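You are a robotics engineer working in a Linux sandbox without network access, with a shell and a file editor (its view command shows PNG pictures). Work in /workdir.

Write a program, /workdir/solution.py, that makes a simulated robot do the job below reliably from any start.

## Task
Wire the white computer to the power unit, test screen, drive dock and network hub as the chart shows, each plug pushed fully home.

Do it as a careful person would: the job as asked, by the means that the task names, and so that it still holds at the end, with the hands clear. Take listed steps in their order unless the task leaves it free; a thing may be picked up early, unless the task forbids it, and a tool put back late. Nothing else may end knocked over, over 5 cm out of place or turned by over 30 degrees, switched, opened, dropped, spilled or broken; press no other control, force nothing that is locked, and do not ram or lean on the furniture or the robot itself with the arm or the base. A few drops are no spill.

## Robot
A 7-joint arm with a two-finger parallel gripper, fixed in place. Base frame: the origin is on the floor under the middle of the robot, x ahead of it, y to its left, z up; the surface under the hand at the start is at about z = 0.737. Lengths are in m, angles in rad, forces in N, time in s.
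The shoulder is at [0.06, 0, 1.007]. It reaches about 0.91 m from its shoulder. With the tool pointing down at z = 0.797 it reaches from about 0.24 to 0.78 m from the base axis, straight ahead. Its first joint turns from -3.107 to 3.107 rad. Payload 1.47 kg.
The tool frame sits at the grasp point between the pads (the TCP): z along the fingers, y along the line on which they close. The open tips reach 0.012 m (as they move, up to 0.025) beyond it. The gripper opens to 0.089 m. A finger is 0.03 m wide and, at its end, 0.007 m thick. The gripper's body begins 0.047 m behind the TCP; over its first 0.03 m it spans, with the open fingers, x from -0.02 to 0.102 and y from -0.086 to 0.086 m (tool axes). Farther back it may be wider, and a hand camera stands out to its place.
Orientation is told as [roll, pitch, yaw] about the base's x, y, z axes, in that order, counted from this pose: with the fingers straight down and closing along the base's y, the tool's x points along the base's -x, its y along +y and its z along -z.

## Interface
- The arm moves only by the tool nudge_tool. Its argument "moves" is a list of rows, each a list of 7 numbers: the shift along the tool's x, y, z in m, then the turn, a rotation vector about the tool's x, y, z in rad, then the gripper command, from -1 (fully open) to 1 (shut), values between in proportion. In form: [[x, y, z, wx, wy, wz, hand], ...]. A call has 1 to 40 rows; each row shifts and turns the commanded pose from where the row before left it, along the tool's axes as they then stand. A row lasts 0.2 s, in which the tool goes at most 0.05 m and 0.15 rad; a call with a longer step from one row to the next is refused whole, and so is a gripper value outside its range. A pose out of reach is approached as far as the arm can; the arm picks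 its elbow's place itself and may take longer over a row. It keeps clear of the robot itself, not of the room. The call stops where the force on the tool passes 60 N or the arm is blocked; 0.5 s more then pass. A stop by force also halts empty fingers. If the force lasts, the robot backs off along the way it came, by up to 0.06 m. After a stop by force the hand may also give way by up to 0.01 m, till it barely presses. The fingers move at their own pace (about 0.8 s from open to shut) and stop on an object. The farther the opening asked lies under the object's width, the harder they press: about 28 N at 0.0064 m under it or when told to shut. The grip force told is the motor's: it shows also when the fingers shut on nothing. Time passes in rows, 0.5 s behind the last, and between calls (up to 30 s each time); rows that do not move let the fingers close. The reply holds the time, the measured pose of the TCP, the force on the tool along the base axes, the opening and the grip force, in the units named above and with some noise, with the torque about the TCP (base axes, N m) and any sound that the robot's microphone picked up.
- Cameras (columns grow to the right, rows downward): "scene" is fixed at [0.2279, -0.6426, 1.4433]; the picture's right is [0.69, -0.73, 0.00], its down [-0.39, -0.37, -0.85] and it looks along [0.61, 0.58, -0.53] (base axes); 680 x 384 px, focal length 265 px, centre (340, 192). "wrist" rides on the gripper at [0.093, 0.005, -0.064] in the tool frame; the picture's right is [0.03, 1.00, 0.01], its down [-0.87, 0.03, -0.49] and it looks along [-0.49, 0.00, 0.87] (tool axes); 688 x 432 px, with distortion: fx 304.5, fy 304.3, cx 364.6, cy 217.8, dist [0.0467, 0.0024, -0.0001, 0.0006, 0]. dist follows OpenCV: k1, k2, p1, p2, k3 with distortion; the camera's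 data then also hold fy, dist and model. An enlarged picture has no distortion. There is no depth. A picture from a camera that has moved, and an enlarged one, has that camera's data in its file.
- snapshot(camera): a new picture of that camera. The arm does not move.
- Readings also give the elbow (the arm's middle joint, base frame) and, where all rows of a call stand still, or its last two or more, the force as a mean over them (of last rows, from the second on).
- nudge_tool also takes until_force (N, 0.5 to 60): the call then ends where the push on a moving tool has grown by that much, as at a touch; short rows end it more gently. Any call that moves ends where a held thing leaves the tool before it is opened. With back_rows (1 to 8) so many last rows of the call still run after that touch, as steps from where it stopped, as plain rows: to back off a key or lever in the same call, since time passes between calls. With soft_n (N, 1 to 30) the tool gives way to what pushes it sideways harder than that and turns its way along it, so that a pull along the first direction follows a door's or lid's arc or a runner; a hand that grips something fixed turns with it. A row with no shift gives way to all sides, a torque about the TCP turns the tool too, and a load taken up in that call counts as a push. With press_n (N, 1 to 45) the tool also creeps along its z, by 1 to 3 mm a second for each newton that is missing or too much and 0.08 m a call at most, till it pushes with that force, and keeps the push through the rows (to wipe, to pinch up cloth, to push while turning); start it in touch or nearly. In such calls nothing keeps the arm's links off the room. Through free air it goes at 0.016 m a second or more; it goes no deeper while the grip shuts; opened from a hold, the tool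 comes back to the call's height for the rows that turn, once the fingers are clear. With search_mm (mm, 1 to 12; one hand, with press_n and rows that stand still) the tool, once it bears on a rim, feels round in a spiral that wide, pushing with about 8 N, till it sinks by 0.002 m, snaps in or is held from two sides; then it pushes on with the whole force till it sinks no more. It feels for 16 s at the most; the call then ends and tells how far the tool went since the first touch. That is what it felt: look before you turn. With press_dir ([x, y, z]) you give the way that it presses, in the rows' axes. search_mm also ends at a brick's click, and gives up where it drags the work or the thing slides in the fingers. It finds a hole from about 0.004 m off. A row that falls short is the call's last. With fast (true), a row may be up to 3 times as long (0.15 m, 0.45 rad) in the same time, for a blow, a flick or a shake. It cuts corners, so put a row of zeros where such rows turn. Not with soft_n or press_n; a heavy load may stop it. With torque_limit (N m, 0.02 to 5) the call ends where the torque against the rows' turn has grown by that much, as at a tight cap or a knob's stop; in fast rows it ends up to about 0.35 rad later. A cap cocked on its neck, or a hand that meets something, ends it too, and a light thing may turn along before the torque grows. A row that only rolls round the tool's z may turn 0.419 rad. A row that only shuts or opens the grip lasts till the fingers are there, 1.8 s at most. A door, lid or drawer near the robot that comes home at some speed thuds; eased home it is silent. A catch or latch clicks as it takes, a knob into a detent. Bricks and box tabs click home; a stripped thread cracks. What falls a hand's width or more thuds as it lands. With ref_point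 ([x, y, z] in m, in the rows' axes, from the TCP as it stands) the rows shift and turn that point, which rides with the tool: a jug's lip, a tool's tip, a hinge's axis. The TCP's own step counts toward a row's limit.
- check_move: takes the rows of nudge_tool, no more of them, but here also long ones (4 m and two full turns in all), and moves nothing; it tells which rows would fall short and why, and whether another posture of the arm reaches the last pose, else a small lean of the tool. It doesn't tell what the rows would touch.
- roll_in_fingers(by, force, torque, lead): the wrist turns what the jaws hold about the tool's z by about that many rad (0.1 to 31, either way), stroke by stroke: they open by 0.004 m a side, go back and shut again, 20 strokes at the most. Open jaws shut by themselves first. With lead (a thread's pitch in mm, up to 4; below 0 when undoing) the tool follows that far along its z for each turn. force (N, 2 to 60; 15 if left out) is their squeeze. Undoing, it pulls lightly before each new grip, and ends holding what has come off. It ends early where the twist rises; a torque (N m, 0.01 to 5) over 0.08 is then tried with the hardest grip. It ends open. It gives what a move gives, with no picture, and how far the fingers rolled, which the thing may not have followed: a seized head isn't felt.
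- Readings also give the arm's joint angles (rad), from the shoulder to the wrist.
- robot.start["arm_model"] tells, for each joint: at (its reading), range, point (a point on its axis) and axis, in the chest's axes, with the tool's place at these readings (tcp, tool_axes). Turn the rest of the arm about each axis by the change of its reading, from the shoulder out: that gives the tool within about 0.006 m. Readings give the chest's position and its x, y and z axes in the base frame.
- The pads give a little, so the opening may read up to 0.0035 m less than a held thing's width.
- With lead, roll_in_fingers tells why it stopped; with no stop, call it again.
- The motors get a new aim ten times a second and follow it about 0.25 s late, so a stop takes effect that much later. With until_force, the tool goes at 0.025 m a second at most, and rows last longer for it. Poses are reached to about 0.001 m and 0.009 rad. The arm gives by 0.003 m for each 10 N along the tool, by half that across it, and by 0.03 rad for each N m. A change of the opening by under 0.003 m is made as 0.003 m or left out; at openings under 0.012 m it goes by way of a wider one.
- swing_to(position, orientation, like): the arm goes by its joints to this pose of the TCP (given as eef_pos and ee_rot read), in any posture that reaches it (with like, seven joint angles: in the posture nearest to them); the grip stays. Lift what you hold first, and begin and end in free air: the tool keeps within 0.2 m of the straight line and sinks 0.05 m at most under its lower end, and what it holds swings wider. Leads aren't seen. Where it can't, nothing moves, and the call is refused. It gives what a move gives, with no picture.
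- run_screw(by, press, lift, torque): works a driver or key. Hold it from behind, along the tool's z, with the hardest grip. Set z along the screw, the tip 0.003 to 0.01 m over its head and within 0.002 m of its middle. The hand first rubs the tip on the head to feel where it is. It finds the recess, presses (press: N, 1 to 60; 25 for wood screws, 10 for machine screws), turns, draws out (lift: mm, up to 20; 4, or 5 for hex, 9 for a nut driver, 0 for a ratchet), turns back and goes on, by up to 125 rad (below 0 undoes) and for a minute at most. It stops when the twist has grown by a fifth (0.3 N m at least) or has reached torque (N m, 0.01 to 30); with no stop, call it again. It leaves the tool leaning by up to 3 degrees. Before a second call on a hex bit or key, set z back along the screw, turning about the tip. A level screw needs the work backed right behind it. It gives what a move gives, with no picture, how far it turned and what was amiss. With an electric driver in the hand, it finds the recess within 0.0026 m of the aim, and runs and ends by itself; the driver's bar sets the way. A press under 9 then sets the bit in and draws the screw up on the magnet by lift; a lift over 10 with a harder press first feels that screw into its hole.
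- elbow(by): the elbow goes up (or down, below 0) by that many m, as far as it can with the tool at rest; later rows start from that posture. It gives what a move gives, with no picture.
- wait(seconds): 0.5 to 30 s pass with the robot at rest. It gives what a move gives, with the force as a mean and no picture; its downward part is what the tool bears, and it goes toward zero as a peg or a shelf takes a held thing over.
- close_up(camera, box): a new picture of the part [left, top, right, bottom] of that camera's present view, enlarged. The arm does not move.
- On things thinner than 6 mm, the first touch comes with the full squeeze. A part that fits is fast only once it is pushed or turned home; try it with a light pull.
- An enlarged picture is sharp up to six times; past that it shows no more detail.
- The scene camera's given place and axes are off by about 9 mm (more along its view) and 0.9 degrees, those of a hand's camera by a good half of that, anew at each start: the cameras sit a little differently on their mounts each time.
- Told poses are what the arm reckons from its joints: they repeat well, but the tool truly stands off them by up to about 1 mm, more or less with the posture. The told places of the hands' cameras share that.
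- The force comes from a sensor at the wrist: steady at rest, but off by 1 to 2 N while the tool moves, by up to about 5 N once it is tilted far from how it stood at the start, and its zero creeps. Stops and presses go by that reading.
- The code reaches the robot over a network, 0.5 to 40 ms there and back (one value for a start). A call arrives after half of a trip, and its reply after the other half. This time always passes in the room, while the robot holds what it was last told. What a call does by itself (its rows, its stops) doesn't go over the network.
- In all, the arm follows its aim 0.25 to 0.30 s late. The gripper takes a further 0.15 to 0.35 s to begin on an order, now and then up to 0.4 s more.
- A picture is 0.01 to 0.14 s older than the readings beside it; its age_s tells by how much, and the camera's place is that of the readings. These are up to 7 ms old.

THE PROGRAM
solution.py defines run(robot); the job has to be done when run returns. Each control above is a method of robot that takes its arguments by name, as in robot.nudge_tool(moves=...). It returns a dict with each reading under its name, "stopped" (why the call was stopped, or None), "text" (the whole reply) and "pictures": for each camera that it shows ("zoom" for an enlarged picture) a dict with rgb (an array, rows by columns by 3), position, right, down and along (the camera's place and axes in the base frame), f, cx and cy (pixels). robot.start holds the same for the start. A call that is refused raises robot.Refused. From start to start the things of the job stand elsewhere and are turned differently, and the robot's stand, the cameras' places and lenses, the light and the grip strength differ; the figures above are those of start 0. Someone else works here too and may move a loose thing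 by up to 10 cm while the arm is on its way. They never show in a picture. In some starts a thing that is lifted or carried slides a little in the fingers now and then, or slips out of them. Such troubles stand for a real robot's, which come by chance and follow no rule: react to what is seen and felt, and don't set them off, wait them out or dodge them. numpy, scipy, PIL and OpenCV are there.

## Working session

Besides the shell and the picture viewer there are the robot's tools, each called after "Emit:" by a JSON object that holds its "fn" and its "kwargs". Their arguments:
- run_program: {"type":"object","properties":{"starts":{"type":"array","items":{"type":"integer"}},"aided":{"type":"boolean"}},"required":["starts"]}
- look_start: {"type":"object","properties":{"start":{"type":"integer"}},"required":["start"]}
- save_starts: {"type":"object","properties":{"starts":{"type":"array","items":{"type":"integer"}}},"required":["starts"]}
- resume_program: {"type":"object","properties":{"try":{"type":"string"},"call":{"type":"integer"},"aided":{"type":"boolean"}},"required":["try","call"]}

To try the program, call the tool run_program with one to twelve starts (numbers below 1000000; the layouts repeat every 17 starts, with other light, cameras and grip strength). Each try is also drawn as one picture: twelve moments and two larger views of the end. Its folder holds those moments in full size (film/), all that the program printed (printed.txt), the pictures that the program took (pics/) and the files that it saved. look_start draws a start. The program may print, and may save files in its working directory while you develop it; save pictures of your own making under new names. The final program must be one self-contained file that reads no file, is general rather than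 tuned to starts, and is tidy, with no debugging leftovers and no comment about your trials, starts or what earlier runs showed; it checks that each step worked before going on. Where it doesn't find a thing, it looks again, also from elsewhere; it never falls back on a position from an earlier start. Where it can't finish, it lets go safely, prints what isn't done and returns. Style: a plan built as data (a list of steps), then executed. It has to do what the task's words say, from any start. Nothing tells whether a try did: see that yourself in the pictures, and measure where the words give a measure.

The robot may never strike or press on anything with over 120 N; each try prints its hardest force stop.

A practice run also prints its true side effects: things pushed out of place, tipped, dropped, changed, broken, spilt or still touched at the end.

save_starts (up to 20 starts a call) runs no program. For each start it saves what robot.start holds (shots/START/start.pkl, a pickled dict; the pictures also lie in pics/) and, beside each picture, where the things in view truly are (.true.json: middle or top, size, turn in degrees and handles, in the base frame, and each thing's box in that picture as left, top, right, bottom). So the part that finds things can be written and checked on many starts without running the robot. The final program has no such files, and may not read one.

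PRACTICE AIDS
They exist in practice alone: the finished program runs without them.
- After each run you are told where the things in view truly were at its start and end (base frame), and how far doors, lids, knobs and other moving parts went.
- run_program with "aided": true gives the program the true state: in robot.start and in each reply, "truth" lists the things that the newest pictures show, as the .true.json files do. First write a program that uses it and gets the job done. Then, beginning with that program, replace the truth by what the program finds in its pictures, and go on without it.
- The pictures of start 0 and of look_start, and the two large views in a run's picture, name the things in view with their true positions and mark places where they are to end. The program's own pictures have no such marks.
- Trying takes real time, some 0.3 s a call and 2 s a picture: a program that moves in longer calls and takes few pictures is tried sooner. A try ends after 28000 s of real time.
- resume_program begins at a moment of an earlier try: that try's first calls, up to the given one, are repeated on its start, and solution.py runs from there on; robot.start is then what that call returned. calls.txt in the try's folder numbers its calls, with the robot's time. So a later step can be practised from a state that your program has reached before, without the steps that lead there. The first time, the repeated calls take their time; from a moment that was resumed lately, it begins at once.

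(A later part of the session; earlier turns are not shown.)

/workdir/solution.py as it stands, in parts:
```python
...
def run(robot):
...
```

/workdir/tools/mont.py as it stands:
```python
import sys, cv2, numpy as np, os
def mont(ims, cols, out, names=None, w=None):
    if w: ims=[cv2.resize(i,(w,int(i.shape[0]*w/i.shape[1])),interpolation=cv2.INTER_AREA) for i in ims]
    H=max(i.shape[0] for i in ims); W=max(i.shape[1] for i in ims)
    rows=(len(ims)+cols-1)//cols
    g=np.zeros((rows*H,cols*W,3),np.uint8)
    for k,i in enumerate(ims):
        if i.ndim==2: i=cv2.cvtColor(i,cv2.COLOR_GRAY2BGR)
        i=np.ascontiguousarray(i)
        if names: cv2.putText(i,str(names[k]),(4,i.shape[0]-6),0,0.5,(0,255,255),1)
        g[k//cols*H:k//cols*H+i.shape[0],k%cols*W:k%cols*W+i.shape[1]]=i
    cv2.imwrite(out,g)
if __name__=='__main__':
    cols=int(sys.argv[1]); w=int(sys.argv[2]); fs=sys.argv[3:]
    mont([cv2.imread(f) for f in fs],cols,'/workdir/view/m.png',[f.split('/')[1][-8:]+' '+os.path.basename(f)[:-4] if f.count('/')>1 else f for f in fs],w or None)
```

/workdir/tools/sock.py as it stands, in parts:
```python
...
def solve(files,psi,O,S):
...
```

```bash
cd /workdir && mkdir -p src && cat > src/10_head.py <<'E'
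"""Wires the computer to the power unit, test screen, drive dock and network hub as the chart shows.

Once the row of units is found, all work is done in the bench frame: its origin is on the bench
under the middle of the computer's face, x points into the units, y to the left and z up.
A hand pose is [x, y, z, heading, lean, roll]: the fingers lean towards the heading, with the
camera on that side, and roll turns the hand about the heading.
"""
import itertools
from collections import Counter, namedtuple

import cv2
import numpy as np
from scipy import ndimage, sparse
from scipy.optimize import least_squares
from scipy.sparse.csgraph import dijkstra
from scipy.spatial.transform import Rotation

X, Y, Z = np.eye(3)

# The equipment's own build. Where it stands is found anew in each run.
Lead = namedtuple("Lead", "name width height corner tip hole cord")
BLACK = Lead("black power lead", 0.012, 0.012, 0.004, (0.0095, 0.0055, 0.0055), (0.0067, 0.0067), 0.36)
WHITE = Lead("white video lead", 0.021, 0.011, 0.002, (0.009, 0.014, 0.0045), (0.0152, 0.0057), 0.29)
BLUE = Lead("blue USB lead", 0.017, 0.010, 0.002, (0.009, 0.012, 0.0045), (0.0132, 0.0057), 0.28)
YELLOW = Lead("yellow network lead", 0.015, 0.013, 0.002, (0.013, 0.0117, 0.008), (0.0129, 0.0092), 0.36)
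LEADS = (BLACK, WHITE, BLUE, YELLOW)
PLUG_LENGTH, RELIEF_LENGTH, CORD_WIDTH = 0.030, 0.010, 0.0045

SOCKETS = {  # the lead that fits, and the place along the row
    "power 19 V": (BLACK, 0.320), "screen VIDEO": (WHITE, 0.200),
    "computer 19 V": (BLACK, 0.092), "computer VIDEO": (WHITE, 0.048),
    "computer USB 1": (BLUE, 0.0), "computer USB 2": (BLUE, -0.046),
    "computer NET": (YELLOW, -0.092), "dock USB": (BLUE, -0.182),
    "hub A": (YELLOW, -0.263), "hub B": (YELLOW, -0.305), "hub C": (YELLOW, -0.347),
}
SOCKET_HEIGHT, UNIT_HEIGHT = 0.036, 0.070
UNITS = (  # depth, right edge, left edge, colour against the bench's
    (0.095, 0.285, 0.355, (0.35, 0.35, 0.35)), (0.070, 0.145, 0.255, (0.6, 0.6, 0.6)),
    (0.100, -0.116, 0.116, (1.6, 1.6, 1.5)), (0.085, -0.218, -0.146, (1.1, 0.4, 0.4)),
    (0.075, -0.366, -0.244, (0.4, 0.6, 0.95)),
)
ROUGH_BENCH_HEIGHT = 0.737
FULL_OPENING = 0.0889
FINGER_CORNER = np.array([-0.015, 0.0, 0.025])  # lowest edge of the leaning fingers, tool axes


class Setback(Exception):
    """A step did not work out; it may be tried again."""


def wrap(angle):
    return (angle + np.pi) % (2 * np.pi) - np.pi


def level(heading):
    return np.array([np.cos(heading), np.sin(heading), 0.0])


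def about_z(angle):
    return Rotation.from_rotvec(angle * Z).as_matrix()


def hand_axes(pose):
    heading, lean, roll = pose[3:]
    return Rotation.from_euler("ZXY", [heading, roll, -lean]).as_matrix() * [1, -1, -1]


def shifted(pose, shift):
    return np.r_[pose[:3] + shift, pose[3:]]


def ticks(low, high, step):
    return low + step * np.arange(round((high - low) / step) + 1)


def sheet(origin, down, right, rows, columns):
    """A grid of points on a plane, laid out like a picture."""
    return origin + rows[:, None, None] * down + columns[None, :, None] * right
E
cat > src/20_arm.py <<'E'
class View:
    """A hand camera picture with the camera's told place, and the corrections to apply to it."""

    def __init__(self, picture, frame, mount_error):
        self.picture = picture
        self.rgb = np.asarray(picture["rgb"], np.float32)
        self.told_place = np.array(picture["position"], float)
        self.told_axes = Rotation.from_matrix(
            np.column_stack([picture["right"], picture["down"], picture["along"]])).as_matrix()
        self.correct(frame, mount_error)

    def correct(self, frame, mount_error):
        back = about_z(-frame[3])
        self.axes = back @ self.told_axes @ Rotation.from_rotvec(mount_error[3:]).as_matrix()
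        self.place = back @ (self.told_place + self.told_axes @ mount_error[:3] - frame[:3])

    def project(self, points):
        lens = self.picture
        local = (points - self.place) @ self.axes
        flat = local[..., :2] / np.maximum(local[..., 2:], 1e-3)
        if "dist" in lens:
            square = (flat ** 2).sum(-1, keepdims=True).clip(0, 3)
            flat = flat * (1 + lens["dist"][0] * square + lens["dist"][1] * square ** 2)
        return flat * [lens["f"], lens.get("fy", lens["f"])] + [lens["cx"], lens["cy"]]

    def shows(self, points):
        pixels = self.project(points)
        return ((pixels > 0) & (pixels < np.array(self.rgb.shape[1::-1]) - 1)).all(-1)

    def sample(self, grid):
        pixels = self.project(grid).astype(np.float32)
        return cv2.remap(self.rgb, pixels, None, cv2.INTER_LINEAR, borderMode=cv2.BORDER_REPLICATE)

    def pixel_size(self, point):
        return np.linalg.norm(point - self.place) / self.picture["f"]


class Arm:
    """The robot, driven and read in the bench frame."""

    def __init__(self, robot):
        self.robot = robot
        self.reading = robot.start
        self.frame = np.array([0.0, 0.0, ROUGH_BENCH_HEIGHT, 0.0])  # origin and turn in the base frame
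        self.mount_error = np.zeros(6)
        self.opening = FULL_OPENING
        self.aim = np.zeros(6)
        self.aim = self.pose()
        self.lens = View(robot.start["pictures"]["wrist"], self.frame, self.mount_error)
        axes = hand_axes(self.aim)
        self.mount = axes.T @ (self.lens.place - self.aim[:3]), axes.T @ self.lens.axes

    def set_frame(self, frame):
        place = about_z(self.frame[3]) @ self.aim[:3] + self.frame[:3] - frame[:3]
        self.aim = np.r_[about_z(-frame[3]) @ place, self.aim[3] + self.frame[3] - frame[3], self.aim[4:]]
        self.frame = np.array(frame)

    def pose(self):
        back = about_z(-self.frame[3])
        axes = back @ Rotation.from_euler("xyz", self.reading["ee_rot"]).as_matrix() * [-1, -1, 1]
        heading, roll, tilt = Rotation.from_matrix(axes).as_euler("ZXY")
        place = back @ (self.reading["eef_pos"] - self.frame[:3])
        return np.r_[place, self.aim[3] + wrap(heading - self.aim[3]), -tilt, roll]

    def force(self):
        return about_z(-self.frame[3]) @ self.reading.get("mean force", self.reading["contact_force"])

    def grip_width(self):
        return self.reading["grip_width"]

    def _path(self, poses, step, turn):
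        path = [self.aim]
        for pose in poses:
            change = pose - path[-1]
            count = int(max(np.linalg.norm(change[:3]) / step, np.linalg.norm(change[3:]) / turn)) + 1
            path.extend(np.linspace(path[-1], pose, count + 1)[1:])
        return path

    def _rows(self, path):
        grip = float(np.clip(1 - 2 * self.opening / FULL_OPENING, -1, 1))
        rows = []
        for before, after in zip(path, path[1:]):
            back = hand_axes(before).T
            turn = Rotation.from_matrix(back @ hand_axes(after)).as_rotvec()
            rows.append(np.r_[back @ (after - before)[:3], turn, grip].tolist())
        return rows

    def move(self, *poses, step=0.04, rest=0, **options):
        """Goes through the poses and rests for some rows; tells whether it got there."""
        path = self._path(poses, step, 0.14)
        path += path[-1:] * rest
        for first in range(0, len(path) - 1, 40):
            part = path[first:first + 41]
            self.reading = self.robot.nudge_tool(moves=self._rows(part), **options)
            self.aim = part[-1]
            if self.reading["stopped"] or any("out of reach" in key for key in self.reading):
                self.aim = self.pose()
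                return False
        return True

    def can_move(self, *poses):
        rows = self._rows(self._path(poses, 0.2, 0.5))
        try:
            return "would fall short" not in self.robot.check_move(moves=rows)
        except self.robot.Refused:
            return False

    def grip(self, opening):
        self.opening = opening
        self.move(rest=1)

    def _posture(self, place, axes):
        """Joint angles that reach a base frame pose with the elbow up and the wrist unwound."""
        model = self.robot.start["arm_model"]
        points, hinges = np.array(model["point"]), np.array(model["axis"])
        place = place - self.robot.start["chest position"]
        joints = np.array([np.arctan2(place[1], place[0]), -0.3, 0.0, 1.8, 0.0, 1.1, 0.0])
        freedom = np.array([1, 1, 0.02, 1, 1, 1, 1])
        for _ in range(40):
            turn, shift, links = np.eye(3), np.zeros(3), []
            for point, hinge, angle in zip(points, hinges, joints - model["at"]):
                links.append((turn @ point + shift, turn @ hinge))
                turn = turn @ Rotation.from_rotvec(hinge * angle).as_matrix()
                shift = links[-1][0] - turn @ point
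            tool = turn @ model["tcp"] + shift
            twist = Rotation.from_matrix(axes @ np.array(model["tool_axes"]) @ turn.T).as_rotvec()
            rates = np.array([np.r_[np.cross(hinge, tool - point), hinge] for point, hinge in links]).T
            change = freedom * (rates.T @ np.linalg.solve(
                rates * freedom @ rates.T + 1e-4 * np.eye(6), np.r_[place - tool, twist]))
            joints += change / max(1, abs(change).max() / 0.3)
        return joints

    def swing(self, pose):
        """Goes to a pose high above the bench, and into a relaxed posture."""
        turn = about_z(self.frame[3])
        place, axes = turn @ pose[:3] + self.frame[:3], turn @ hand_axes(pose)
        joints = self._posture(place, axes)
        if abs(joints - self.reading["joint angles"]).max() > 0.3:
            try:
                self.reading = self.robot.swing_to(
                    position=place.tolist(), like=joints.tolist(),
                    orientation=Rotation.from_matrix(axes * [-1, 1, -1]).as_euler("xyz").tolist())
                self.aim = pose
                if self.reading["stopped"]:
                    self.aim = self.pose()
            except self.robot.Refused:
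                log('swing refused')  #D
                pass
        self.move(pose, rest=1)

    def unwind(self):
        """Turns the upright hand to the middle of the last joint's range."""
        self.move(self.aim + [0, 0, 0, self.reading["joint angles"][6], 0, 0])
        self.aim = np.r_[self.aim[:3], wrap(self.aim[3]), self.aim[4:]]

    def camera(self, pose):
        """The camera's place and axes with the hand at a pose."""
        place, axes = self.mount
        hand = hand_axes(pose)
        return (pose[:3] + hand @ (place + axes @ self.mount_error[:3]),
                hand @ axes @ Rotation.from_rotvec(self.mount_error[3:]).as_matrix())

    def look(self, point=None, width=None):
        """A picture of the whole view, or one enlarged to about that width around a point."""
        if point is None:
            picture = self.robot.snapshot(camera="wrist")["pictures"]["wrist"]
        else:
            self.lens.place, self.lens.axes = self.camera(self.pose())
            full = np.array(self.lens.rgb.shape[1::-1])
            size = full * np.clip(width / self.lens.pixel_size(point) / full[0], 1 / 6, 0.9)
            corner = np.clip(self.lens.project(point) - size / 2, 0, full - size)
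            box = np.r_[corner, corner + size].round().astype(int).tolist()
            picture = self.robot.close_up(camera="wrist", box=box)["pictures"]["zoom"]
        return View(picture, self.frame, self.mount_error)
E
cat > src/30_row.py <<'E'
def match_row(view):
    """Finds the units' tops by their colours; gives the score, and the row's place and turn."""
    cell = 0.005
    xs, ys = ticks(-0.06, 0.08, cell), ticks(-0.40, 0.38, cell)
    pattern = np.zeros((len(xs), len(ys), 3), np.float32)
    for depth, right, left, colour in UNITS:
        pattern[np.ix_((xs > -0.01) & (xs < depth), (ys > right) & (ys < left))] = np.log(colour)
    opponents = np.float32([[0.25, 1, 0.5], [0.25, -1, 0.5], [0.25, 0, -1]])
    pattern = pattern @ opponents
    foot = np.r_[view.place[:2], UNIT_HEIGHT]
    best = (-1.0, None, 0.0)
    for turn in ticks(-0.7, 0.7, 0.02):
        grid = sheet(foot, level(turn), level(turn + np.pi / 2), ticks(-0.2, 0.6, cell), ticks(-0.8, 0.8, cell))
        plan = np.log(view.sample(grid) + 8) @ opponents
        shown = view.shows(grid)
        plan[~shown] = np.median(plan[shown], axis=0)
        _, score, _, (column, row) = cv2.minMaxLoc(cv2.matchTemplate(plan, pattern, cv2.TM_CCOEFF_NORMED))
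        if score > best[0]:
            best = (score, grid[row, column] - about_z(turn) @ [xs[0], ys[0], UNIT_HEIGHT], turn)
    return best


def match_socket(view, place, lead, reach):
    """Finds an empty socket, a dark hole with a rim, on the face near a place; None if not seen."""
    cell = 0.00015
    width, height = lead.hole
    across, down = np.meshgrid(*[cell * np.arange(-round(size / 2 / cell) - 23, round(size / 2 / cell) + 24)
                                 for size in lead.hole])
    outside = (np.hypot(across, down) - width / 2 if width == height
               else np.maximum(abs(across) - width / 2, abs(down) - height / 2))
    soft = max(0.0003, 1.5 * view.pixel_size(place))
    hole = np.clip(0.5 - outside / soft, 0, 1)
    rim = np.clip(0.5 - (outside - 0.0008) / soft, 0, 1) - hole
    shapes = [np.float32(shape - shape.mean()) for shape in (hole, rim)]
    unmix = np.linalg.inv([[(one * other).sum() for one in shapes] for other in shapes])
    margin = round(reach / cell)
    rows, columns = (cell * np.arange(-(count // 2) - margin, count // 2 + margin + 1) for count in hole.shape)
    face = view.sample(sheet(place, -Z, -Y, rows, columns))
    window = np.ones(hole.shape, np.float32)
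    explained = spread = tones = 0
    for channel in cv2.split(cv2.GaussianBlur(face - face.mean((0, 1)), (0, 0), 0.8)):
        sums = np.stack([cv2.matchTemplate(channel, shape, cv2.TM_CCORR) for shape in shapes], -1)
        tones = tones + sums @ unmix
        explained = explained + (sums @ unmix * sums).sum(-1)
        spread = (spread + cv2.matchTemplate(channel ** 2, window, cv2.TM_CCORR) + 2 * window.size
                  - cv2.matchTemplate(channel, window, cv2.TM_CCORR) ** 2 / window.size)
    score = explained / spread * (tones[..., 1] > tones[..., 0])
    row, column = np.unravel_index(score.argmax(), score.shape)
    found = place - cell * ((row - margin) * Z + (column - margin) * Y)
    LAST['socket'] = score.max()  #D
    inside = max(abs(row - margin), abs(column - margin)) < margin
    return found if score.max() > 0.55 and inside else None


class Bench:
    """What is known of the work place."""

    def __init__(self, arm):
        self.arm = arm
        self.sockets = {name: np.array([0.0, y, SOCKET_HEIGHT]) for name, (_, y) in SOCKETS.items()}
        self.plugged = set()

    def find_units(self):
        """Sets the bench frame roughly, from pictures taken high above."""
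        arm = self.arm
        arm.unwind()
        arm.opening = 0.03
        for x, y, heading in ((0.40, 0.2, 0.1), (0.42, -0.05, -0.1), (0.30, 0.35, 0.5), (0.35, -0.25, -0.5)):
            arm.set_frame(np.array([0.0, 0.0, ROUGH_BENCH_HEIGHT, 0.0]))
            pose = np.array([x, y, 0.42, heading, 0.65, 0.0])
            for _ in range(2):
                arm.swing(pose)
                score, place, turn = match_row(arm.look())
                log('row', score, place, turn)  #D
                if score < 0.5:
                    break
                arm.set_frame(arm.frame + np.r_[about_z(arm.frame[3]) @ place, turn])
                pose = np.array([-0.14, 0.0, 0.42, 0.0, 0.55, 0.0])
            else:
                return
        raise Setback("the row of units was not found")

    def socket_view(self, y, distance, heading, dip, lean, width):
        """Looks at the faces around y, from a direction that dips below the level."""
        target = np.array([0.0, y, SOCKET_HEIGHT])
        pose = np.r_[target - distance * (np.cos(dip) * level(heading) - np.sin(dip) * Z), heading, lean, 0.0]
        self.arm.move(shifted(pose, pose[:3] - self.arm.camera(pose)[0]), rest=2)
        return self.arm.look(target, width)

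    def measure_sockets(self):
        """Fits the bench frame, the sockets' places and the camera's mount to views from many sides."""
        arm = self.arm
        stations = ((0.0, 0.42, 0.0, 0.95, 0.80, 0.26), (0.26, 0.26, 0.55, 0.95, 0.85, 0.2),
                    (0.0, 0.21, 0.75, 1.00, 0.90, 0.2), (0.0, 0.21, 0.0, 0.90, 1.10, 0.23),
                    (0.0, 0.22, 0.0, 1.00, 0.60, 0.23), (0.0, 0.21, -0.70, 1.00, 0.90, 0.2),
                    (-0.265, 0.23, -0.40, 0.95, 0.90, 0.22))
        views = [self.socket_view(*station) for station in stations]
        names = list(SOCKETS)
        nominal = np.array([self.sockets[name] for name in names])
        prior = np.r_[arm.frame, np.zeros(6), nominal.ravel()]
        spread = np.r_[[0.02] * 3, 0.05, [0.005] * 3, [0.008] * 3, [0.0004, 0.002, 0.0004] * len(names)]

        def adopt(state):
            for view in views:
                view.correct(state[:4], state[4:10])
            return state[10:].reshape(-1, 3)

        def misfit(state):
            places = adopt(state)
            errors = [(view.project(places[index]) - pixel) * view.pixel_size(places[index]) / 0.0003
                      for view, index, pixel in sightings]
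            return np.r_[np.ravel(errors), (state - prior) / spread]

        state = prior
        for reach in (0.02, 0.008, 0.003):
            sightings = []
            for view, (index, place) in itertools.product(views, enumerate(adopt(state))):
                if view.shows(place + np.outer([-1, 1], [0, 0.011, 0.007])).all():
                    found = match_socket(view, place, SOCKETS[names[index]][0], reach)
                    if found is not None:
                        sightings.append((view, index, view.project(found)))
            if len(sightings) < 14:
                raise Setback("too few sockets were seen")
            state = least_squares(misfit, state, x_scale=spread, loss="soft_l1", f_scale=2.0).x
            errors = abs(misfit(state)[:2 * len(sightings)])
            log('BA', len(sightings), [sum(s[0] is v for s in sightings) for v in views], errors.std() * .3, errors.max() * .3)  #D
        if np.percentile(errors, 80) > 3:
            raise Setback("the views of the sockets do not agree")
        arm.set_frame(state[:4])
        arm.mount_error = state[4:10]
        self.sockets = dict(zip(names, adopt(state)))
        log('frame', state[:4].round(5).tolist(), 'mount', state[4:10].round(5).tolist(), '\n', ((adopt(state) - nominal).T * 1000).round(2))  #D

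    def read_chart(self):
        """Gives the two sockets that the chart joins with each lead."""
        for y, x, height, lean in ((-0.1, -0.14, 0.30, 1.15), (0.05, -0.12, 0.24, 1.3), (-0.2, -0.10, 0.34, 1.05)):
            self.arm.move(np.array([x, y, height, 0.0, lean, 0.0]), rest=1)
            for view in ((np.array([0.2, y, 0.12]), 0.7), ()):
                drawn = trace_chart(self.arm.look(*view))
                if drawn:
                    return {lead: drawn.get(lead) or [name for name in SOCKETS if SOCKETS[name][0] == lead]
                            for lead in LEADS}
        raise Setback("the chart could not be read")


def trace_chart(view):
    """Reads where the blue and yellow lines end; the other two leads have only two sockets each.

    The chart draws the sockets to scale, with a line running down from each one that is used.
    The inner two of the four uprights have one socket to go to, and so give the scale.
    """
    cell = 0.001
    chart = view.sample(sheet(np.array([0.16, 0.0, 0.0]), np.array([0.34, 0.0, 0.94]), -Y,
                              ticks(0.02, 0.24, cell), ticks(-0.45, 0.45, cell)))
    red, green, blue = cv2.split(np.log(cv2.blur(chart, (1, 3)) + 8))
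    tint = (red + green) / 2 - blue
    tint -= ndimage.median_filter(tint, size=(1, 15))
    votes = Counter()
    for line in tint:
        uprights = []
        for lead, stroke in ((BLUE, line < -0.25), (YELLOW, line > 0.25)):
            runs = ndimage.find_objects(ndimage.label(stroke)[0])
            uprights += [((run.start + run.stop) / 2, lead) for run, in runs if run.stop - run.start > 1]
        uprights.sort()
        for first in range(len(uprights) - 3):
            (usb, net, dock, hub), leads = zip(*uprights[first:first + 4])
            if leads == (BLUE, YELLOW, BLUE, YELLOW) and 0.025 < (dock - net) * cell < 0.08:
                scale = (SOCKETS["dock USB"][1] - SOCKETS["computer NET"][1]) / (dock - net)
                LAST.setdefault('chart', []).append([SOCKETS["computer NET"][1] + (at - net) * scale for at in (usb, hub)] + [dock - net])  #D
                votes[tuple(name for lead, at in ((BLUE, usb), (YELLOW, hub)) for name, (fits, y) in SOCKETS.items()
                            if fits == lead and abs(SOCKETS["computer NET"][1] + (at - net) * scale - y) < 0.018)] += 1
    log('chart', votes, np.median(LAST.pop('chart', [[0]]), axis=0))  #D
    for names, count in votes.most_common(1):
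        if len(names) == 2 and count >= max(8, 0.7 * sum(votes.values())):
            return {BLUE: [names[0], "dock USB"], YELLOW: ["computer NET", names[1]]}
    return None
E
cat > src/dev.py <<'E'
# ---- development aids
import pickle, time, sys
np.set_printoptions(precision=4, suppress=True, linewidth=220)
LAST = {}
LOGF = [None]
DEV = dict(call=0, arm=None, truth=None, views=[], t=0)
def log(*a):
    a = [round(float(x), 4) if isinstance(x, (float, np.floating)) else x for x in a]
    if LOGF[0] is not False: print(f"[{DEV['call']} {DEV['t']}]", *a, file=LOGF[0] or sys.stdout, flush=True)
class Spy:
    def __init__(s, robot):
        s._r = robot; s.start = robot.start; s.Refused = robot.Refused
        LOGF[0] = open('log.txt', 'w')
    def __getattr__(s, name):
        def call(**k):
            DEV['call'] += 1
            try: r = getattr(s._r, name)(**k)
            except s.Refused as e:
                log('   REFUSED', name, str(e)[:200]); raise
            DEV['t'] = r.get('time_s', DEV['t'])
            if r.get('truth') and name in ('snapshot', 'close_up'): DEV['truth'] = r['truth']
            if name == 'check_move' and 'would fall short' in r: log('   short', str(r['would fall short'])[:160])
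            return r
        return call
_move, _look, _init = Arm.move, Arm.look, Arm.__init__
def _dmove(s, *p, **k):
    ok = _move(s, *p, **k); r = s.reading
    log('   mv', sys._getframe(1).f_code.co_name, s.pose().round(4), 'err', ((s.pose() - (p[-1] if p else s.aim))[:3] * 1000).round(1), 'F', s.force().round(1), 'w', r['grip_width'], 'q', np.round(r['joint angles'], 1), '' if ok else 'STOP ' + str(r['stopped'])[:70], r.get('heard') or '')
    return ok
def _dlook(s, *a):
    v = _look(s, *a)
    DEV['views'].append(dict(call=DEV['call'], by=sys._getframe(1).f_code.co_name, tag=DEV.get('tag'), frame=s.frame, mount_error=s.mount_error, pose=s.pose(), aim=s.aim, opening=s.opening, width=s.grip_width(), truth=DEV['truth'], args=a, mount=s.mount,
                             plugged=set(DEV['bench'].plugged) if 'bench' in DEV else set(), sockets=dict(DEV['bench'].sockets) if 'bench' in DEV else None,
                             picture={k: x for k, x in v.picture.items() if k != 'rgb'}))
    pickle.dump(DEV['views'], open('views.pkl', 'wb'))
    return v
_binit = Bench.__init__
def _dbinit(s, *a):
    _binit(s, *a); DEV['bench'] = s
Arm.move, Arm.look, Bench.__init__ = _dmove, _dlook, _dbinit
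def true_plugs(truth, frame, lead):
    """[(body centre, heading, tilt)] in the bench frame"""
    col = lead.name.split()[0]; out = []; B = about_z(-frame[3])
    for t in truth or []:
        if t['name'] == col + ' plug':
            c = B @ (np.array(t['centre']) - frame[:3]); h = np.radians(t['yaw'] + 90) - frame[3]
            out.append((c, wrap(h), t.get('tilt', 0)))
    return out
E
cat > tools/build.py <<'E'
"""build.py final | dev [main.py]  -> solution.py ;  lib -> tools/lib.py"""
import sys, glob, re
mode=sys.argv[1]
parts=[open(f).read().rstrip('\n') for f in sorted(glob.glob('/workdir/src/[0-9]*.py'))]
body='\n\n\n'.join(parts)+'\n'
dev=body+'\n\n'+open('/workdir/src/dev.py').read()
open('/workdir/tools/lib.py','w').write(dev)
if mode=='final':
    out=''.join(l for l in body.splitlines(True) if not l.rstrip().endswith('#D'))
elif mode=='dev':
    out=dev+(open(sys.argv[2]).read() if len(sys.argv)>2 else '_run = run\ndef run(robot):\n    _run(Spy(robot))\n')
else: sys.exit()
compile(out,'solution.py','exec'); open('/workdir/solution.py','w').write(out); print(len(out.splitlines()),'lines')
E
cat > tools/off.py <<'E'
import os,sys,glob,pickle,json
os.system('python3 /workdir/tools/build.py lib')
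sys.path.insert(0,'/workdir/tools')
from lib import *
import lib
from mont import mont
def load(run,by=None):
    vs=pickle.load(open(f'{run}/views.pkl','rb')); fs=[f for f in sorted(glob.glob(f'{run}/pics/*.png'),key=lambda f:int(os.path.basename(f).split('_')[0])) if not os.path.basename(f).startswith('000')]
    for d,f in zip(vs,fs):
        if by and d['by'] not in by.split(): continue
        v=View(dict(d['picture'],rgb=cv2.imread(f)[:,:,::-1]),d['frame'],d['mount_error']); v.d=d; v.file=f; yield v
def bgr(a): return np.ascontiguousarray(np.clip(a,0,255).astype(np.uint8)[:,:,::-1])
E
cat > /tmp/t1.py <<'E'
from off import *
import time
for f in sorted(glob.glob('/workdir/runs/004_*/v*.png')+glob.glob('/workdir/runs/011*/v003*.png')):
    d=pickle.load(open(f[:-4]+'.pkl','rb')); v=View(dict(d,rgb=cv2.imread(f)[:,:,::-1]),np.array([0,0,.737,0]),np.zeros(6))
    t=time.time(); s,p,a=match_row(v); print(f[-22:],round(s,2),p,round(a,2),round(time.time()-t,2))
    v.correct(np.r_[p+[0,0,.737],a],np.zeros(6)); print(trace_chart(v) is not None)
E
cd tools && PYTHONPATH=. python3 /tmp/t1.py
```

```text
Traceback (most recent call last):
  File "/tmp/t1.py", line 1, in <module>
    from off import *
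  File "/workdir/tools/off.py", line 4, in <module>
    from lib import *
  File "/workdir/tools/lib.py", line 11, in <module>
    import cv2
ModuleNotFoundError: No module named 'cv2'
```

```bash
cd /workdir && echo $PYTHONPATH; cat > tools/py <<'E'
#!/bin/bash
PYTHONPATH=/workdir/tools:$PYTHONPATH exec python3 "$@"
E
chmod +x tools/py; tools/py /tmp/t1.py
```

```text
/004_start1/v001_A.png 0.62 [0.5729 0.3122 0.    ] 0.24 0.92
[0 0] chart Counter({('computer USB 2', 'hub B'): 47}) [-0.047  -0.3092 46.    ]
True
/004_start1/v002_B.png 0.64 [0.6162 0.3236 0.    ] 0.06 0.77
[0 0] chart Counter({('computer USB 2', 'hub B'): 57}) [-0.046  -0.3062 46.    ]
True
/004_start1/v003_C.png 0.61 [0.5818 0.3131 0.    ] 0.28 0.76
[0 0] chart Counter({('computer USB 2', 'hub B'): 43}) [-0.0465 -0.3107 49.5   ]
True
004_start14/v001_A.png 0.61 [0.5003 0.3758 0.    ] 0.18 0.76
[0 0] chart Counter({('computer USB 2', 'hub B'): 72}) [-0.0457 -0.3038 51.    ]
True
004_start14/v002_B.png 0.61 [ 0.4977  0.3754 -0.    ] 0.16 0.79
[0 0] chart Counter({('computer USB 2', 'hub B'): 72}) [-0.0453 -0.304  52.5   ]
True
004_start14/v003_C.png 0.53 [0.8955 0.601  0.    ] -0.18 0.82
[0 0] chart Counter() [0.]
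False
004_start16/v001_A.png 0.65 [0.5611 0.3178 0.    ] 0.3 0.84
[0 0] chart Counter({('computer USB 2', 'hub B'): 53}) [-0.0465 -0.3074 44.5   ]
True
004_start16/v002_B.png 0.68 [0.5557 0.3125 0.    ] 0.26 0.85
[0 0] chart Counter({('computer USB 2', 'hub B'): 54}) [-0.046  -0.3059 43.    ]
True
004_start16/v003_C.png 0.64 [0.5627 0.3269 0.    ] 0.28 0.86
[0 0] chart Counter({('computer USB 2', 'hub B'): 54}) [-0.046  -0.3072 45.    ]
True
/004_start2/v001_A.png 0.6 [0.6409 0.2519 0.    ] -0.22 0.86
[0 0] chart Counter({('computer USB 2', 'hub B'): 43}) [-0.0445 -0.2984 54.    ]
True
/004_start2/v002_B.png 0.62 [0.6449 0.2456 0.    ] -0.22 0.85
[0 0] chart Counter({('computer USB 2', 'hub B'): 12}) [-0.0451 -0.2971 59.25  ]
True
/004_start2/v003_C.png 0.58 [0.6459 0.2614 0.    ] -0.2 0.87
[0 0] chart Counter({('computer USB 2', 'hub B'): 44}) [-0.0441 -0.3002 51.    ]
True
start0/v003_survey.png 0.62 [0.6953 0.1472 0.    ] -0.26 0.86
[0 0] chart Counter() [0.]
False
```

```bash
cd /workdir && cat > /tmp/t2.py <<'E'
from off import *
ims=[]
for f,fr in (('011_start0/v003_survey',[0.68247,0.14553,0.7375,-0.1975]),('004_start1/v001_A',[0.58,0.312,0.737,0.24]),('004_start14/v001_A',[0.5,0.3758,0.737,0.18]),('004_start2/v001_A',[0.641,0.252,0.737,-0.2]),('004_start16/v001_A',[0.561,0.318,0.737,0.3])):
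    f='/workdir/runs/'+f+'.png'
    d=pickle.load(open(f[:-4]+'.pkl','rb')); v=View(dict(d,rgb=cv2.imread(f)[:,:,::-1]),np.array(fr),np.zeros(6))
    p=v.sample(sheet(np.array([0,0,.07]),-X,-Y,ticks(-.15,.15,.001),ticks(-.45,.45,.001))); ims.append(bgr(p))
    b=np.median(p[220:,200:700].reshape(-1,3),0)
    print(b,[(np.median(p[130:150,int(450-l*1000)+15:int(450-r*1000)-15].reshape(-1,3),0)/b).round(2) for _,r,l,_ in UNITS])
mont(ims,2,'/workdir/view/m.png')
E
tools/py /tmp/t2.py
```

```text
[119.1904 113.7373 115.3125] [array([0.6 , 0.59, 0.58], dtype=float32), array([0.99, 0.97, 0.96], dtype=float32), array([1.94, 1.88, 1.76], dtype=float32), array([1.19, 0.52, 0.54], dtype=float32), array([0.7 , 0.78, 0.95], dtype=float32)]
[ 94.8828 107.3398 112.2344] [array([0.47, 0.47, 0.47], dtype=float32), array([0.73, 0.72, 0.72], dtype=float32), array([1.47, 1.4 , 1.32], dtype=float32), array([1.35, 0.59, 0.56], dtype=float32), array([0.6 , 0.74, 1.01], dtype=float32)]
[123.1562 113.0264 114.2632] [array([0.82, 0.82, 0.82], dtype=float32), array([0.85, 0.85, 0.86], dtype=float32), array([1.84, 1.77, 1.65], dtype=float32), array([1.19, 0.59, 0.63], dtype=float32), array([0.6 , 0.72, 0.96], dtype=float32)]
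[119.8906 117.438  129.2832] [array([0.63, 0.61, 0.61], dtype=float32), array([0.23, 0.23, 0.25], dtype=float32), array([1.89, 1.84, 1.69], dtype=float32), array([1.26, 0.57, 0.43], dtype=float32), array([0.38, 0.47, 0.68], dtype=float32)]
[123.3423 125.3311 134.957 ] [array([0.96, 0.96, 0.96], dtype=float32), array([0.53, 0.54, 0.56], dtype=float32), array([1.28, 1.22, 1.17], dtype=float32), array([1.25, 0.47, 0.51], dtype=float32), array([0.58, 0.7 , 0.94], dtype=float32)]
```

View /workdir/view/m.png

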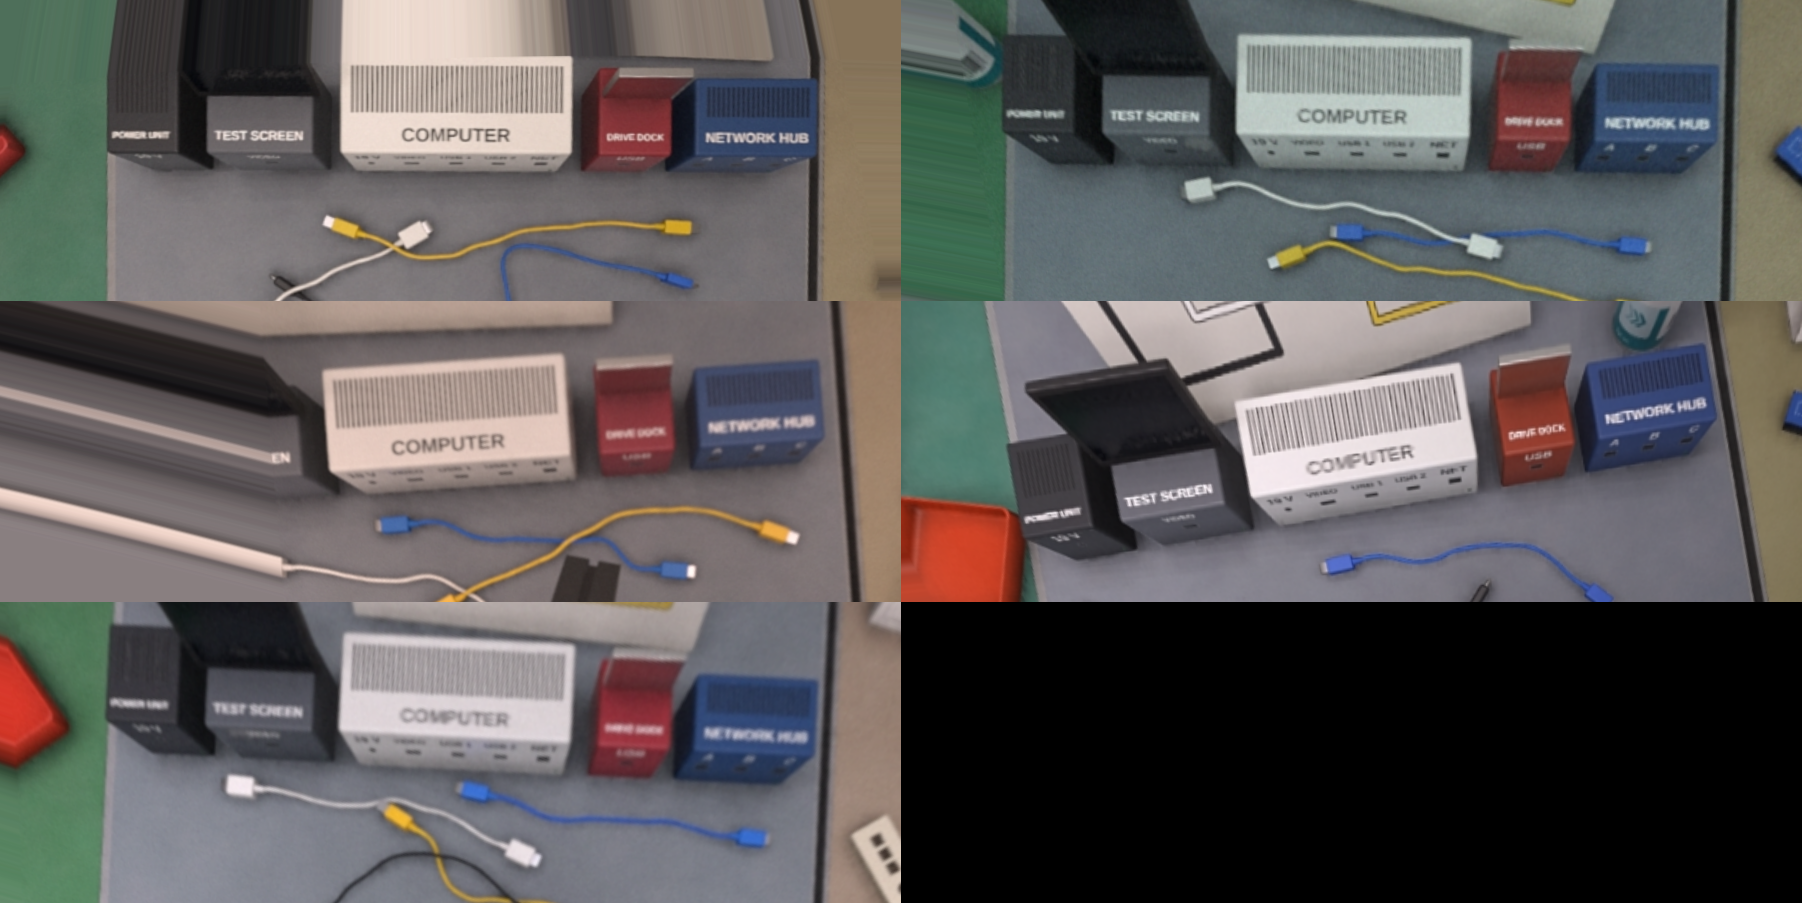

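```bash
cd /workdir && python3 - <<'E'
s=open('src/30_row.py').read()
a=s.index('def match_row'); b=s.index('def match_socket')
s=s[:a]+'''def match_row(view):
    """Finds the line on which the units' faces stand by their colours; gives score, place and turn."""
    cell = 0.004
    xs, ys = ticks(-0.038, 0.046, cell), ticks(-0.39, 0.36, cell)
    pattern = np.zeros((len(xs), len(ys), 3), np.float32)
    for _, right, left, colour in UNITS:
        pattern[np.ix_(xs > 0, (ys > right) & (ys < left))] = np.log(colour)
    opponents = np.float32([[0.2, 1, 0.5], [0.2, -1, 0.5], [0.2, 0, -1]])
    pattern = pattern @ opponents
    best = (-1.0, None, 0.0)
    for turn in ticks(-0.7, 0.7, 0.02):
        grid = sheet(view.place * [1, 1, 0], level(turn), level(turn + np.pi / 2),
                     ticks(-0.2, 0.55, cell), ticks(-0.75, 0.75, cell))
        plan = np.log(view.sample(grid) + 25) @ opponents
        shown = view.shows(grid)
        plan[~shown] = np.median(plan[shown], axis=0)
        _, score, _, (column, row) = cv2.minMaxLoc(cv2.matchTemplate(plan, pattern, cv2.TM_CCOEFF_NORMED))
        if score > best[0]:
            best = (score, grid[row, column] - about_z(turn) @ [xs[0], ys[0], 0], turn)
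    return best


'''+s[b:]
open('src/30_row.py','w').write(s)
s=open('src/10_head.py').read()
s=s.replace('''(0.35, 0.35, 0.35)), (0.070, 0.145, 0.255, (0.6, 0.6, 0.6)),
    (0.100, -0.116, 0.116, (1.6, 1.6, 1.5)), (0.085, -0.218, -0.146, (1.1, 0.4, 0.4)),
    (0.075, -0.366, -0.244, (0.4, 0.6, 0.95)),''','''(0.5, 0.5, 0.5)), (0.070, 0.145, 0.255, (0.7, 0.7, 0.7)),
    (0.100, -0.116, 0.116, (1.4, 1.4, 1.3)), (0.085, -0.218, -0.146, (1.0, 0.45, 0.45)),
    (0.075, -0.366, -0.244, (0.45, 0.6, 0.85)),''')
open('src/10_head.py','w').write(s)
E
tools/py /tmp/t1.py | grep png
```

```text
/004_start1/v001_A.png 0.79 [0.5976 0.308  0.    ] 0.24 1.38
/004_start1/v002_B.png 0.79 [0.596  0.3176 0.    ] 0.24 1.13
/004_start1/v003_C.png 0.74 [0.5988 0.302  0.    ] 0.22 1.18
004_start14/v001_A.png 0.64 [0.4933 0.3721 0.    ] 0.22 1.15
004_start14/v002_B.png 0.66 [0.4945 0.3852 0.    ] 0.22 1.15
004_start14/v003_C.png 0.58 [0.5302 0.369  0.    ] 0.1 1.14
004_start16/v001_A.png 0.8 [0.5807 0.3125 0.    ] 0.26 1.17
004_start16/v002_B.png 0.81 [0.5791 0.3219 0.    ] 0.26 1.13
004_start16/v003_C.png 0.76 [0.5808 0.3101 0.    ] 0.24 1.14
/004_start2/v001_A.png 0.81 [0.6134 0.2398 0.    ] -0.02 1.19
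/004_start2/v002_B.png 0.79 [0.616  0.2459 0.    ] -0.02 1.14
/004_start2/v003_C.png 0.78 [0.6167 0.24   0.    ] -0.02 1.15
start0/v003_survey.png 0.69 [0.6788 0.1299 0.    ] -0.18 1.18
```

```bash
cd /workdir && cat > /tmp/main1.py <<'E'
def run(robot):
    arm=Arm(Spy(robot)); b=Bench(arm)
    try:
        b.find_units(); log('frame0',arm.frame); b.measure_sockets(); log(list(b.read_chart().values()))
    except Setback as e:
        print(e); return
    for y in (0.15,-0.12):
        arm.swing(np.array([-0.2,y,0.38,0,0.42,0])); arm.look()
        for d in (0.2,-0.2): arm.look(np.array([-0.14,y+d,0]),0.55)
    for l in LEADS: log('true',l.name,true_plugs(DEV['truth'],arm.frame,l))
    arm.opening=0.0
    arm.move(np.array([-0.25,-0.38,0.04,0,0.0,0]),rest=2)
    for z in (0.028,0.026,0.025,0.024,0.023,0.022,0.020): arm.move(np.array([-0.25,-0.38,z,0,0.0,0]),rest=2,step=0.004)
    arm.move(np.array([-0.25,-0.38,0.1,0,0.0,0]))
E
python3 tools/build.py dev /tmp/main1.py
```

```text
496 lines
```

Emit:
{"fn": "run_program", "kwargs": {"starts": [0,5,14], "aided": true}}

```text
start 0: the program ran to its end; ended at 29 s after 21 calls; force stops 0; side effects: none; picture: runs/012_start0/film.png
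truly, at the start (base frame, m): black lead middle [0.476, 0.214, 0.74]; black plug middle [0.589, 0.364, 0.743], turned -45.0 degrees; black plug middle [0.443, 0.024, 0.743], turned -175.0 degrees; yellow lead middle [0.597, 0.097, 0.74]; yellow plug middle [0.649, 0.278, 0.744], turned -32.0 degrees; yellow plug middle [0.569, -0.096, 0.743], turned 165.0 degrees; white lead middle [0.621, 0.245, 0.74]; white plug middle [0.61, 0.409, 0.742], turned 4.0 degrees; white plug middle [0.634, 0.081, 0.742], turned -175.0 degrees; blue lead middle [0.577, 0.085, 0.74]; blue plug middle [0.562, 0.239, 0.742], turned 23.0 degrees; blue plug middle [0.511, -0.046, 0.742], turned 127.0 degrees
truly, at the end (base frame, m): black lead middle [0.476, 0.214, 0.74]; black plug middle [0.443, 0.024, 0.743], turned -175.0 degrees; yellow lead middle [0.597, 0.097, 0.74]; yellow plug middle [0.569, -0.096, 0.743], turned 165.0 degrees; white lead middle [0.621, 0.245, 0.74]; white plug middle [0.61, 0.409, 0.742], turned 4.0 degrees; white plug middle [0.634, 0.081, 0.742], turned -175.0 degrees; blue lead middle [0.577, 0.085, 0.74]; blue plug middle [0.511, -0.046, 0.742], turned 127.0 degrees; cream top shell middle [0.447, -0.366, 0.742], turned -120.0 degrees; wiring chart middle [0.889, -0.041, 0.878], turned -103.0 degrees; blue circuit board middle [0.579, -0.466, 0.757], turned -86.0 degrees; rib rest middle [0.579, -0.469, 0.742], turned -86.0 degrees
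too few sockets were seen

start 5: the program ran to its end; ended at 54 s after 42 calls; force stops 0; side effects: none; picture: runs/012_start5/film.png
truly, at the start (base frame, m): black lead middle [0.382, 0.349, 0.742]; black plug middle [0.391, 0.152, 0.745], turned -170.0 degrees; yellow lead middle [0.54, 0.23, 0.744]; yellow plug middle [0.54, 0.424, 0.746], turned -7.0 degrees; yellow plug middle [0.528, 0.038, 0.746], turned 163.0 degrees; white lead middle [0.494, 0.374, 0.742]; white plug middle [0.495, 0.537, 0.745], turned 8.0 degrees; white plug middle [0.46, 0.215, 0.745], turned 164.0 degrees; blue lead middle [0.577, 0.112, 0.742]; blue plug middle [0.546, 0.268, 0.744], turned 9.0 degrees; blue plug middle [0.62, -0.042, 0.744], turned -163.0 degrees
truly, at the end (base frame, m): black lead middle [0.382, 0.349, 0.742]; black plug middle [0.391, 0.152, 0.745], turned -170.0 degrees; yellow lead middle [0.54, 0.23, 0.744]; yellow plug middle [0.528, 0.038, 0.746], turned 163.0 degrees; white lead middle [0.494, 0.374, 0.742]; white plug middle [0.46, 0.215, 0.745], turned 164.0 degrees; blue lead middle [0.577, 0.112, 0.742]; blue plug middle [0.62, -0.042, 0.744], turned -163.0 degrees; cream top shell middle [0.595, -0.291, 0.744], turned -53.0 degrees; blue circuit board middle [0.704, -0.228, 0.76], turned -55.0 degrees; rib rest middle [0.706, -0.231, 0.745], turned -55.0 degrees; contact cleaner can middle [0.763, -0.152, 0.827], turned -171.0 degrees; keypad case middle [0.675, -0.458, 0.747], turned -105.0 degrees

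start 14: the program ran to its end; ended at 53 s after 42 calls; force stops 0; side effects: none; picture: runs/012_start14/film.png
truly, at the start (base frame, m): black lead middle [0.253, 0.385, 0.749]; black plug middle [0.182, 0.569, 0.752], turned 13.0 degrees; black plug middle [0.269, 0.194, 0.752], turned 176.0 degrees; yellow lead middle [0.455, 0.206, 0.75]; yellow plug middle [0.348, 0.368, 0.752], turned 41.0 degrees; yellow plug middle [0.494, 0.024, 0.752], turned 171.0 degrees; white lead middle [0.361, 0.4, 0.749]; white plug middle [0.358, 0.562, 0.751], turned 7.0 degrees; white plug middle [0.317, 0.247, 0.751], turned 161.0 degrees; blue lead middle [0.439, 0.279, 0.748]; blue plug middle [0.428, 0.435, 0.751], turned 15.0 degrees; blue plug middle [0.433, 0.126, 0.751], turned -174.0 degrees; wiring chart middle [0.741, 0.477, 0.884], turned -78.0 degrees
truly, at the end (base frame, m): black lead middle [0.253, 0.385, 0.749]; black plug middle [0.182, 0.569, 0.752], turned 13.0 degrees; black plug middle [0.269, 0.194, 0.752], turned 176.0 degrees; yellow lead middle [0.455, 0.206, 0.75]; yellow plug middle [0.348, 0.368, 0.752], turned 41.0 degrees; yellow plug middle [0.494, 0.024, 0.752], turned 171.0 degrees; white lead middle [0.361, 0.4, 0.749]; white plug middle [0.358, 0.562, 0.751], turned 7.0 degrees; white plug middle [0.317, 0.247, 0.751], turned 161.0 degrees; blue lead middle [0.439, 0.279, 0.748]; blue plug middle [0.428, 0.435, 0.751], turned 15.0 degrees; blue plug middle [0.433, 0.126, 0.751], turned -174.0 degrees; contact cleaner can middle [0.422, -0.178, 0.833], turned -148.0 degrees; cream top shell middle [0.547, -0.176, 0.751], turned -131.0 degrees; blue circuit board middle [0.654, -0.216, 0.765], turned -44.0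 degrees; rib rest middle [0.656, -0.218, 0.751], turned -44.0 degrees
```

```bash
cd /workdir; ls runs | tail -3; cut -c1-200 runs/012_start0/log.txt; grep -v ' mv ' runs/012_start{5,14}/log.txt -h | cut -c1-200
```

```text
012_start0
012_start14
012_start5
[1 4.4]    mv unwind [ 0.4681  0.2561  0.3749  0.5636 -0.002   0.002 ] err [-0.2 -0.2  0.2] F [-0.3 -0.1  0. ] w 0.0889 q [ 0.5  0.   0.1  1.6 -0.   1.5 -0. ]  
[3 8.1]    mv swing [0.4002 0.1998 0.4198 0.098  0.649  0.0032] err [ 0.2 -0.2 -0.2] F [-0.1  0.6 -0.9] w 0.0302 q [ 0.6 -0.7  0.   2.3 -0.4  1.   0.7]  
[4 8.1] row 0.7891 [0.6793 0.1318 0.    ] -0.2
[6 11.8]    mv swing [-0.1402  0.0004  0.4199  0.0014  0.55    0.    ] err [-0.2  0.4 -0.1] F [-0.2  0.5 -0.8] w 0.0302 q [ 0.5 -0.2 -0.   1.9 -0.4  1.   0.8]  
[7 11.8] row 0.6975 [0.0089 0.0021 0.    ] 0.0
[7 11.8] frame0 [ 0.6885  0.1321  0.737  -0.2   ]
[8 15.1]    mv socket_view [-0.2649  0.0059  0.2671 -0.002   0.796  -0.0014] err [-0.  -0.3 -0.4] F [-0.5  0.8 -1.2] w 0.0302 q [ 0.3 -0.5  0.3  2.6 -0.8  0.6  1.4]  
[10 17.5]    mv socket_view [-0.1445  0.1788  0.1364  0.5486  0.847   0.0026] err [ 0.5  0.4 -0. ] F [ 0.1  1.1 -0.8] w 0.0302 q [ 0.1  0.4  0.5  2.  -2.   0.3  2. ]  
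[12 19.8]    mv socket_view [-0.0941 -0.0792  0.1008  0.7476  0.899   0.    ] err [ 0.1  0.1 -0.2] F [-0.1  0.5 -0.3] w 0.0302 q [-1.2  0.8  1.1  2.2 -2.9  0.   2. ]  
[14 22.0]    mv socket_view [-0.1181  0.0062  0.0893 -0.0022  1.103  -0.0018] err [-0.5  0.   0.1] F [-0.2  0.8 -1.4] w 0.0302 q [-0.7  0.8  1.2  2.4 -2.4  1.3  2.3]  
[16 23.8]    mv socket_view [-0.161   0.0064  0.1171 -0.0026  0.606   0.    ] err [-0.1  0.2 -0.1] F [-0.7  0.5 -0.6] w 0.0302 q [-1.   0.8  1.5  2.4 -1.7  1.   1.8]  
[18 25.9]    mv socket_view [-0.09    0.0839  0.1008 -0.6982  0.9    -0.0012] err [ 0.  -0.  -0.2] F [-0.4  0.7 -1.3] w 0.0302 q [-0.   1.   1.   1.7 -1.6  1.7  2.3]  
[20 28.5]    mv socket_view [-0.1296 -0.2036  0.1116 -0.4017  0.902   0.0031] err [-0.  -0.1  0.2] F [-0.5  0.3 -1. ] w 0.0302 q [-1.5  0.4  1.6  2.6 -2.   0.9  2.3]  
[4 8.3] row 0.7032 [0.608  0.3015 0.    ] 0.16
[7 11.9] row 0.6861 [ 0.0077 -0.0085  0.    ] 0.02
[7 11.9] frame0 [0.617  0.2943 0.737  0.18  ]
[21 29.5] BA 24 [5, 2, 3, 5, 3, 2, 4] 0.0509 0.2067
[21 29.5] BA 27 [5, 2, 3, 5, 4, 4, 4] 0.0493 0.1989
[21 29.5] BA 27 [5, 2, 3, 5, 4, 4, 4] 0.0492 0.192
[21 29.5] frame [0.60715, 0.30545, 0.73877, 0.16974] mount [-0.00463, 0.00252, -0.0055, 0.00567, 0.0013, 0.00011] 
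 [[ 0.07 -0.02  0.02  0.04 -0.05 -0.12 -0.16  0.14  0.06  0.01 -0.  ]
 [-0.54 -0.46  0.14  0.14  0.04 -0.02 -0.15  0.42  0.33  0.13  0.1 ]
 [ 0.03 -0.01 -0.   -0.12 -0.05 -0.01  0.05  0.09  0.03  0.   -0.01]]
[23 34.0] chart Counter({('computer USB 2', 'hub B'): 50}) [-0.0454 -0.3054 43.5   ]
[23 34.0] [['power 19 V', 'computer 19 V'], ['screen VIDEO', 'computer VIDEO'], ['computer USB 2', 'dock USB'], ['computer NET', 'hub B']]
[33 40.2] true black power lead [(array([-0.1276,  0.2507,  0.0062]), np.float64(0.8600017205955668), 90), (array([-0.239 , -0.1147,  0.0062]), np.float64(-1.5660059396765513), 90)]
[33 40.2] true white video lead [(array([-0.0714,  0.2472,  0.0062]), np.float64(1.5406801288733547), 90), (array([-0.1603, -0.0643,  0.0062]), np.float64(-2.0197915451950763), 90)]
[33 40.2] true blue USB lead [(array([-0.0666, -0.0266,  0.0052]), np.float64(1.5581334213932987), 90), (array([-0.046 , -0.3446,  0.0052]), np.float64(-1.4438328920369483), 90)]
[33 40.2] true yellow network lead [(array([-0.0462,  0.1282,  0.0072]), np.float64(1.2788807410742056), 90), (array([-0.1232, -0.2502,  0.0072]), np.float64(-2.0372448377150203), 90)]
[4 7.2] row 0.5883 [0.4982 0.3725 0.    ] 0.24
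[7 10.8] row 0.6338 [-0.0048 -0.0157  0.    ] 0.02
[7 10.8] frame0 [0.4973 0.356  0.737  0.26  ]
[21 27.9] BA 21 [5, 1, 1, 3, 4, 4, 3] 6.6664 35.988
[21 27.9] BA 24 [4, 2, 3, 4, 4, 4, 3] 0.0858 0.3387
[21 27.9] BA 24 [4, 2, 3, 4, 4, 4, 3] 0.086 0.3006
[21 27.9] frame [0.48346, 0.36335, 0.74462, 0.25208] mount [0.0031, 0.00222, 0.00726, 0.00118, -0.00061, -0.00253] 
 [[-0.05 -0.02  0.    0.01  0.01  0.04  0.14 -0.   -0.06 -0.06 -0.  ]
 [-0.54 -0.28  0.   -0.11 -0.08  0.03  0.09  0.    0.16  0.39  0.45]
 [-0.05 -0.01  0.    0.06  0.07  0.12 -0.08  0.   -0.04 -0.05 -0.02]]
[23 31.8] chart Counter({('computer USB 2', 'hub B'): 56}) [-0.0456 -0.3061 48.    ]
[23 31.8] [['power 19 V', 'computer 19 V'], ['screen VIDEO', 'computer VIDEO'], ['computer USB 2', 'dock USB'], ['computer NET', 'hub B']]
[33 40.3] true black power lead [(array([-0.2406,  0.2743,  0.0074]), np.float64(1.5456103724211925), 90), (array([-0.2499, -0.1105,  0.0074]), np.float64(-1.8926882540076368), 90)]
[33 40.3] true white video lead [(array([-0.0719,  0.2237,  0.0064]), np.float64(1.4408906173015321), 90), (array([-0.1902, -0.0712,  0.0064]), np.float64(-2.154487641806786), 90)]
[33 40.3] true blue USB lead [(array([-0.0358,  0.0832,  0.0064]), np.float64(1.5805169574610787), 90), (array([-0.1081, -0.2173,  0.0064]), np.float64(-1.7181553288082039), 90)]
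[33 40.3] true yellow network lead [(array([-0.13  ,  0.0383,  0.0074]), np.float64(2.0343025629796045), 90), (array([-0.0744, -0.3313,  0.0074]), np.float64(-1.9799547166073532), 90)]
```

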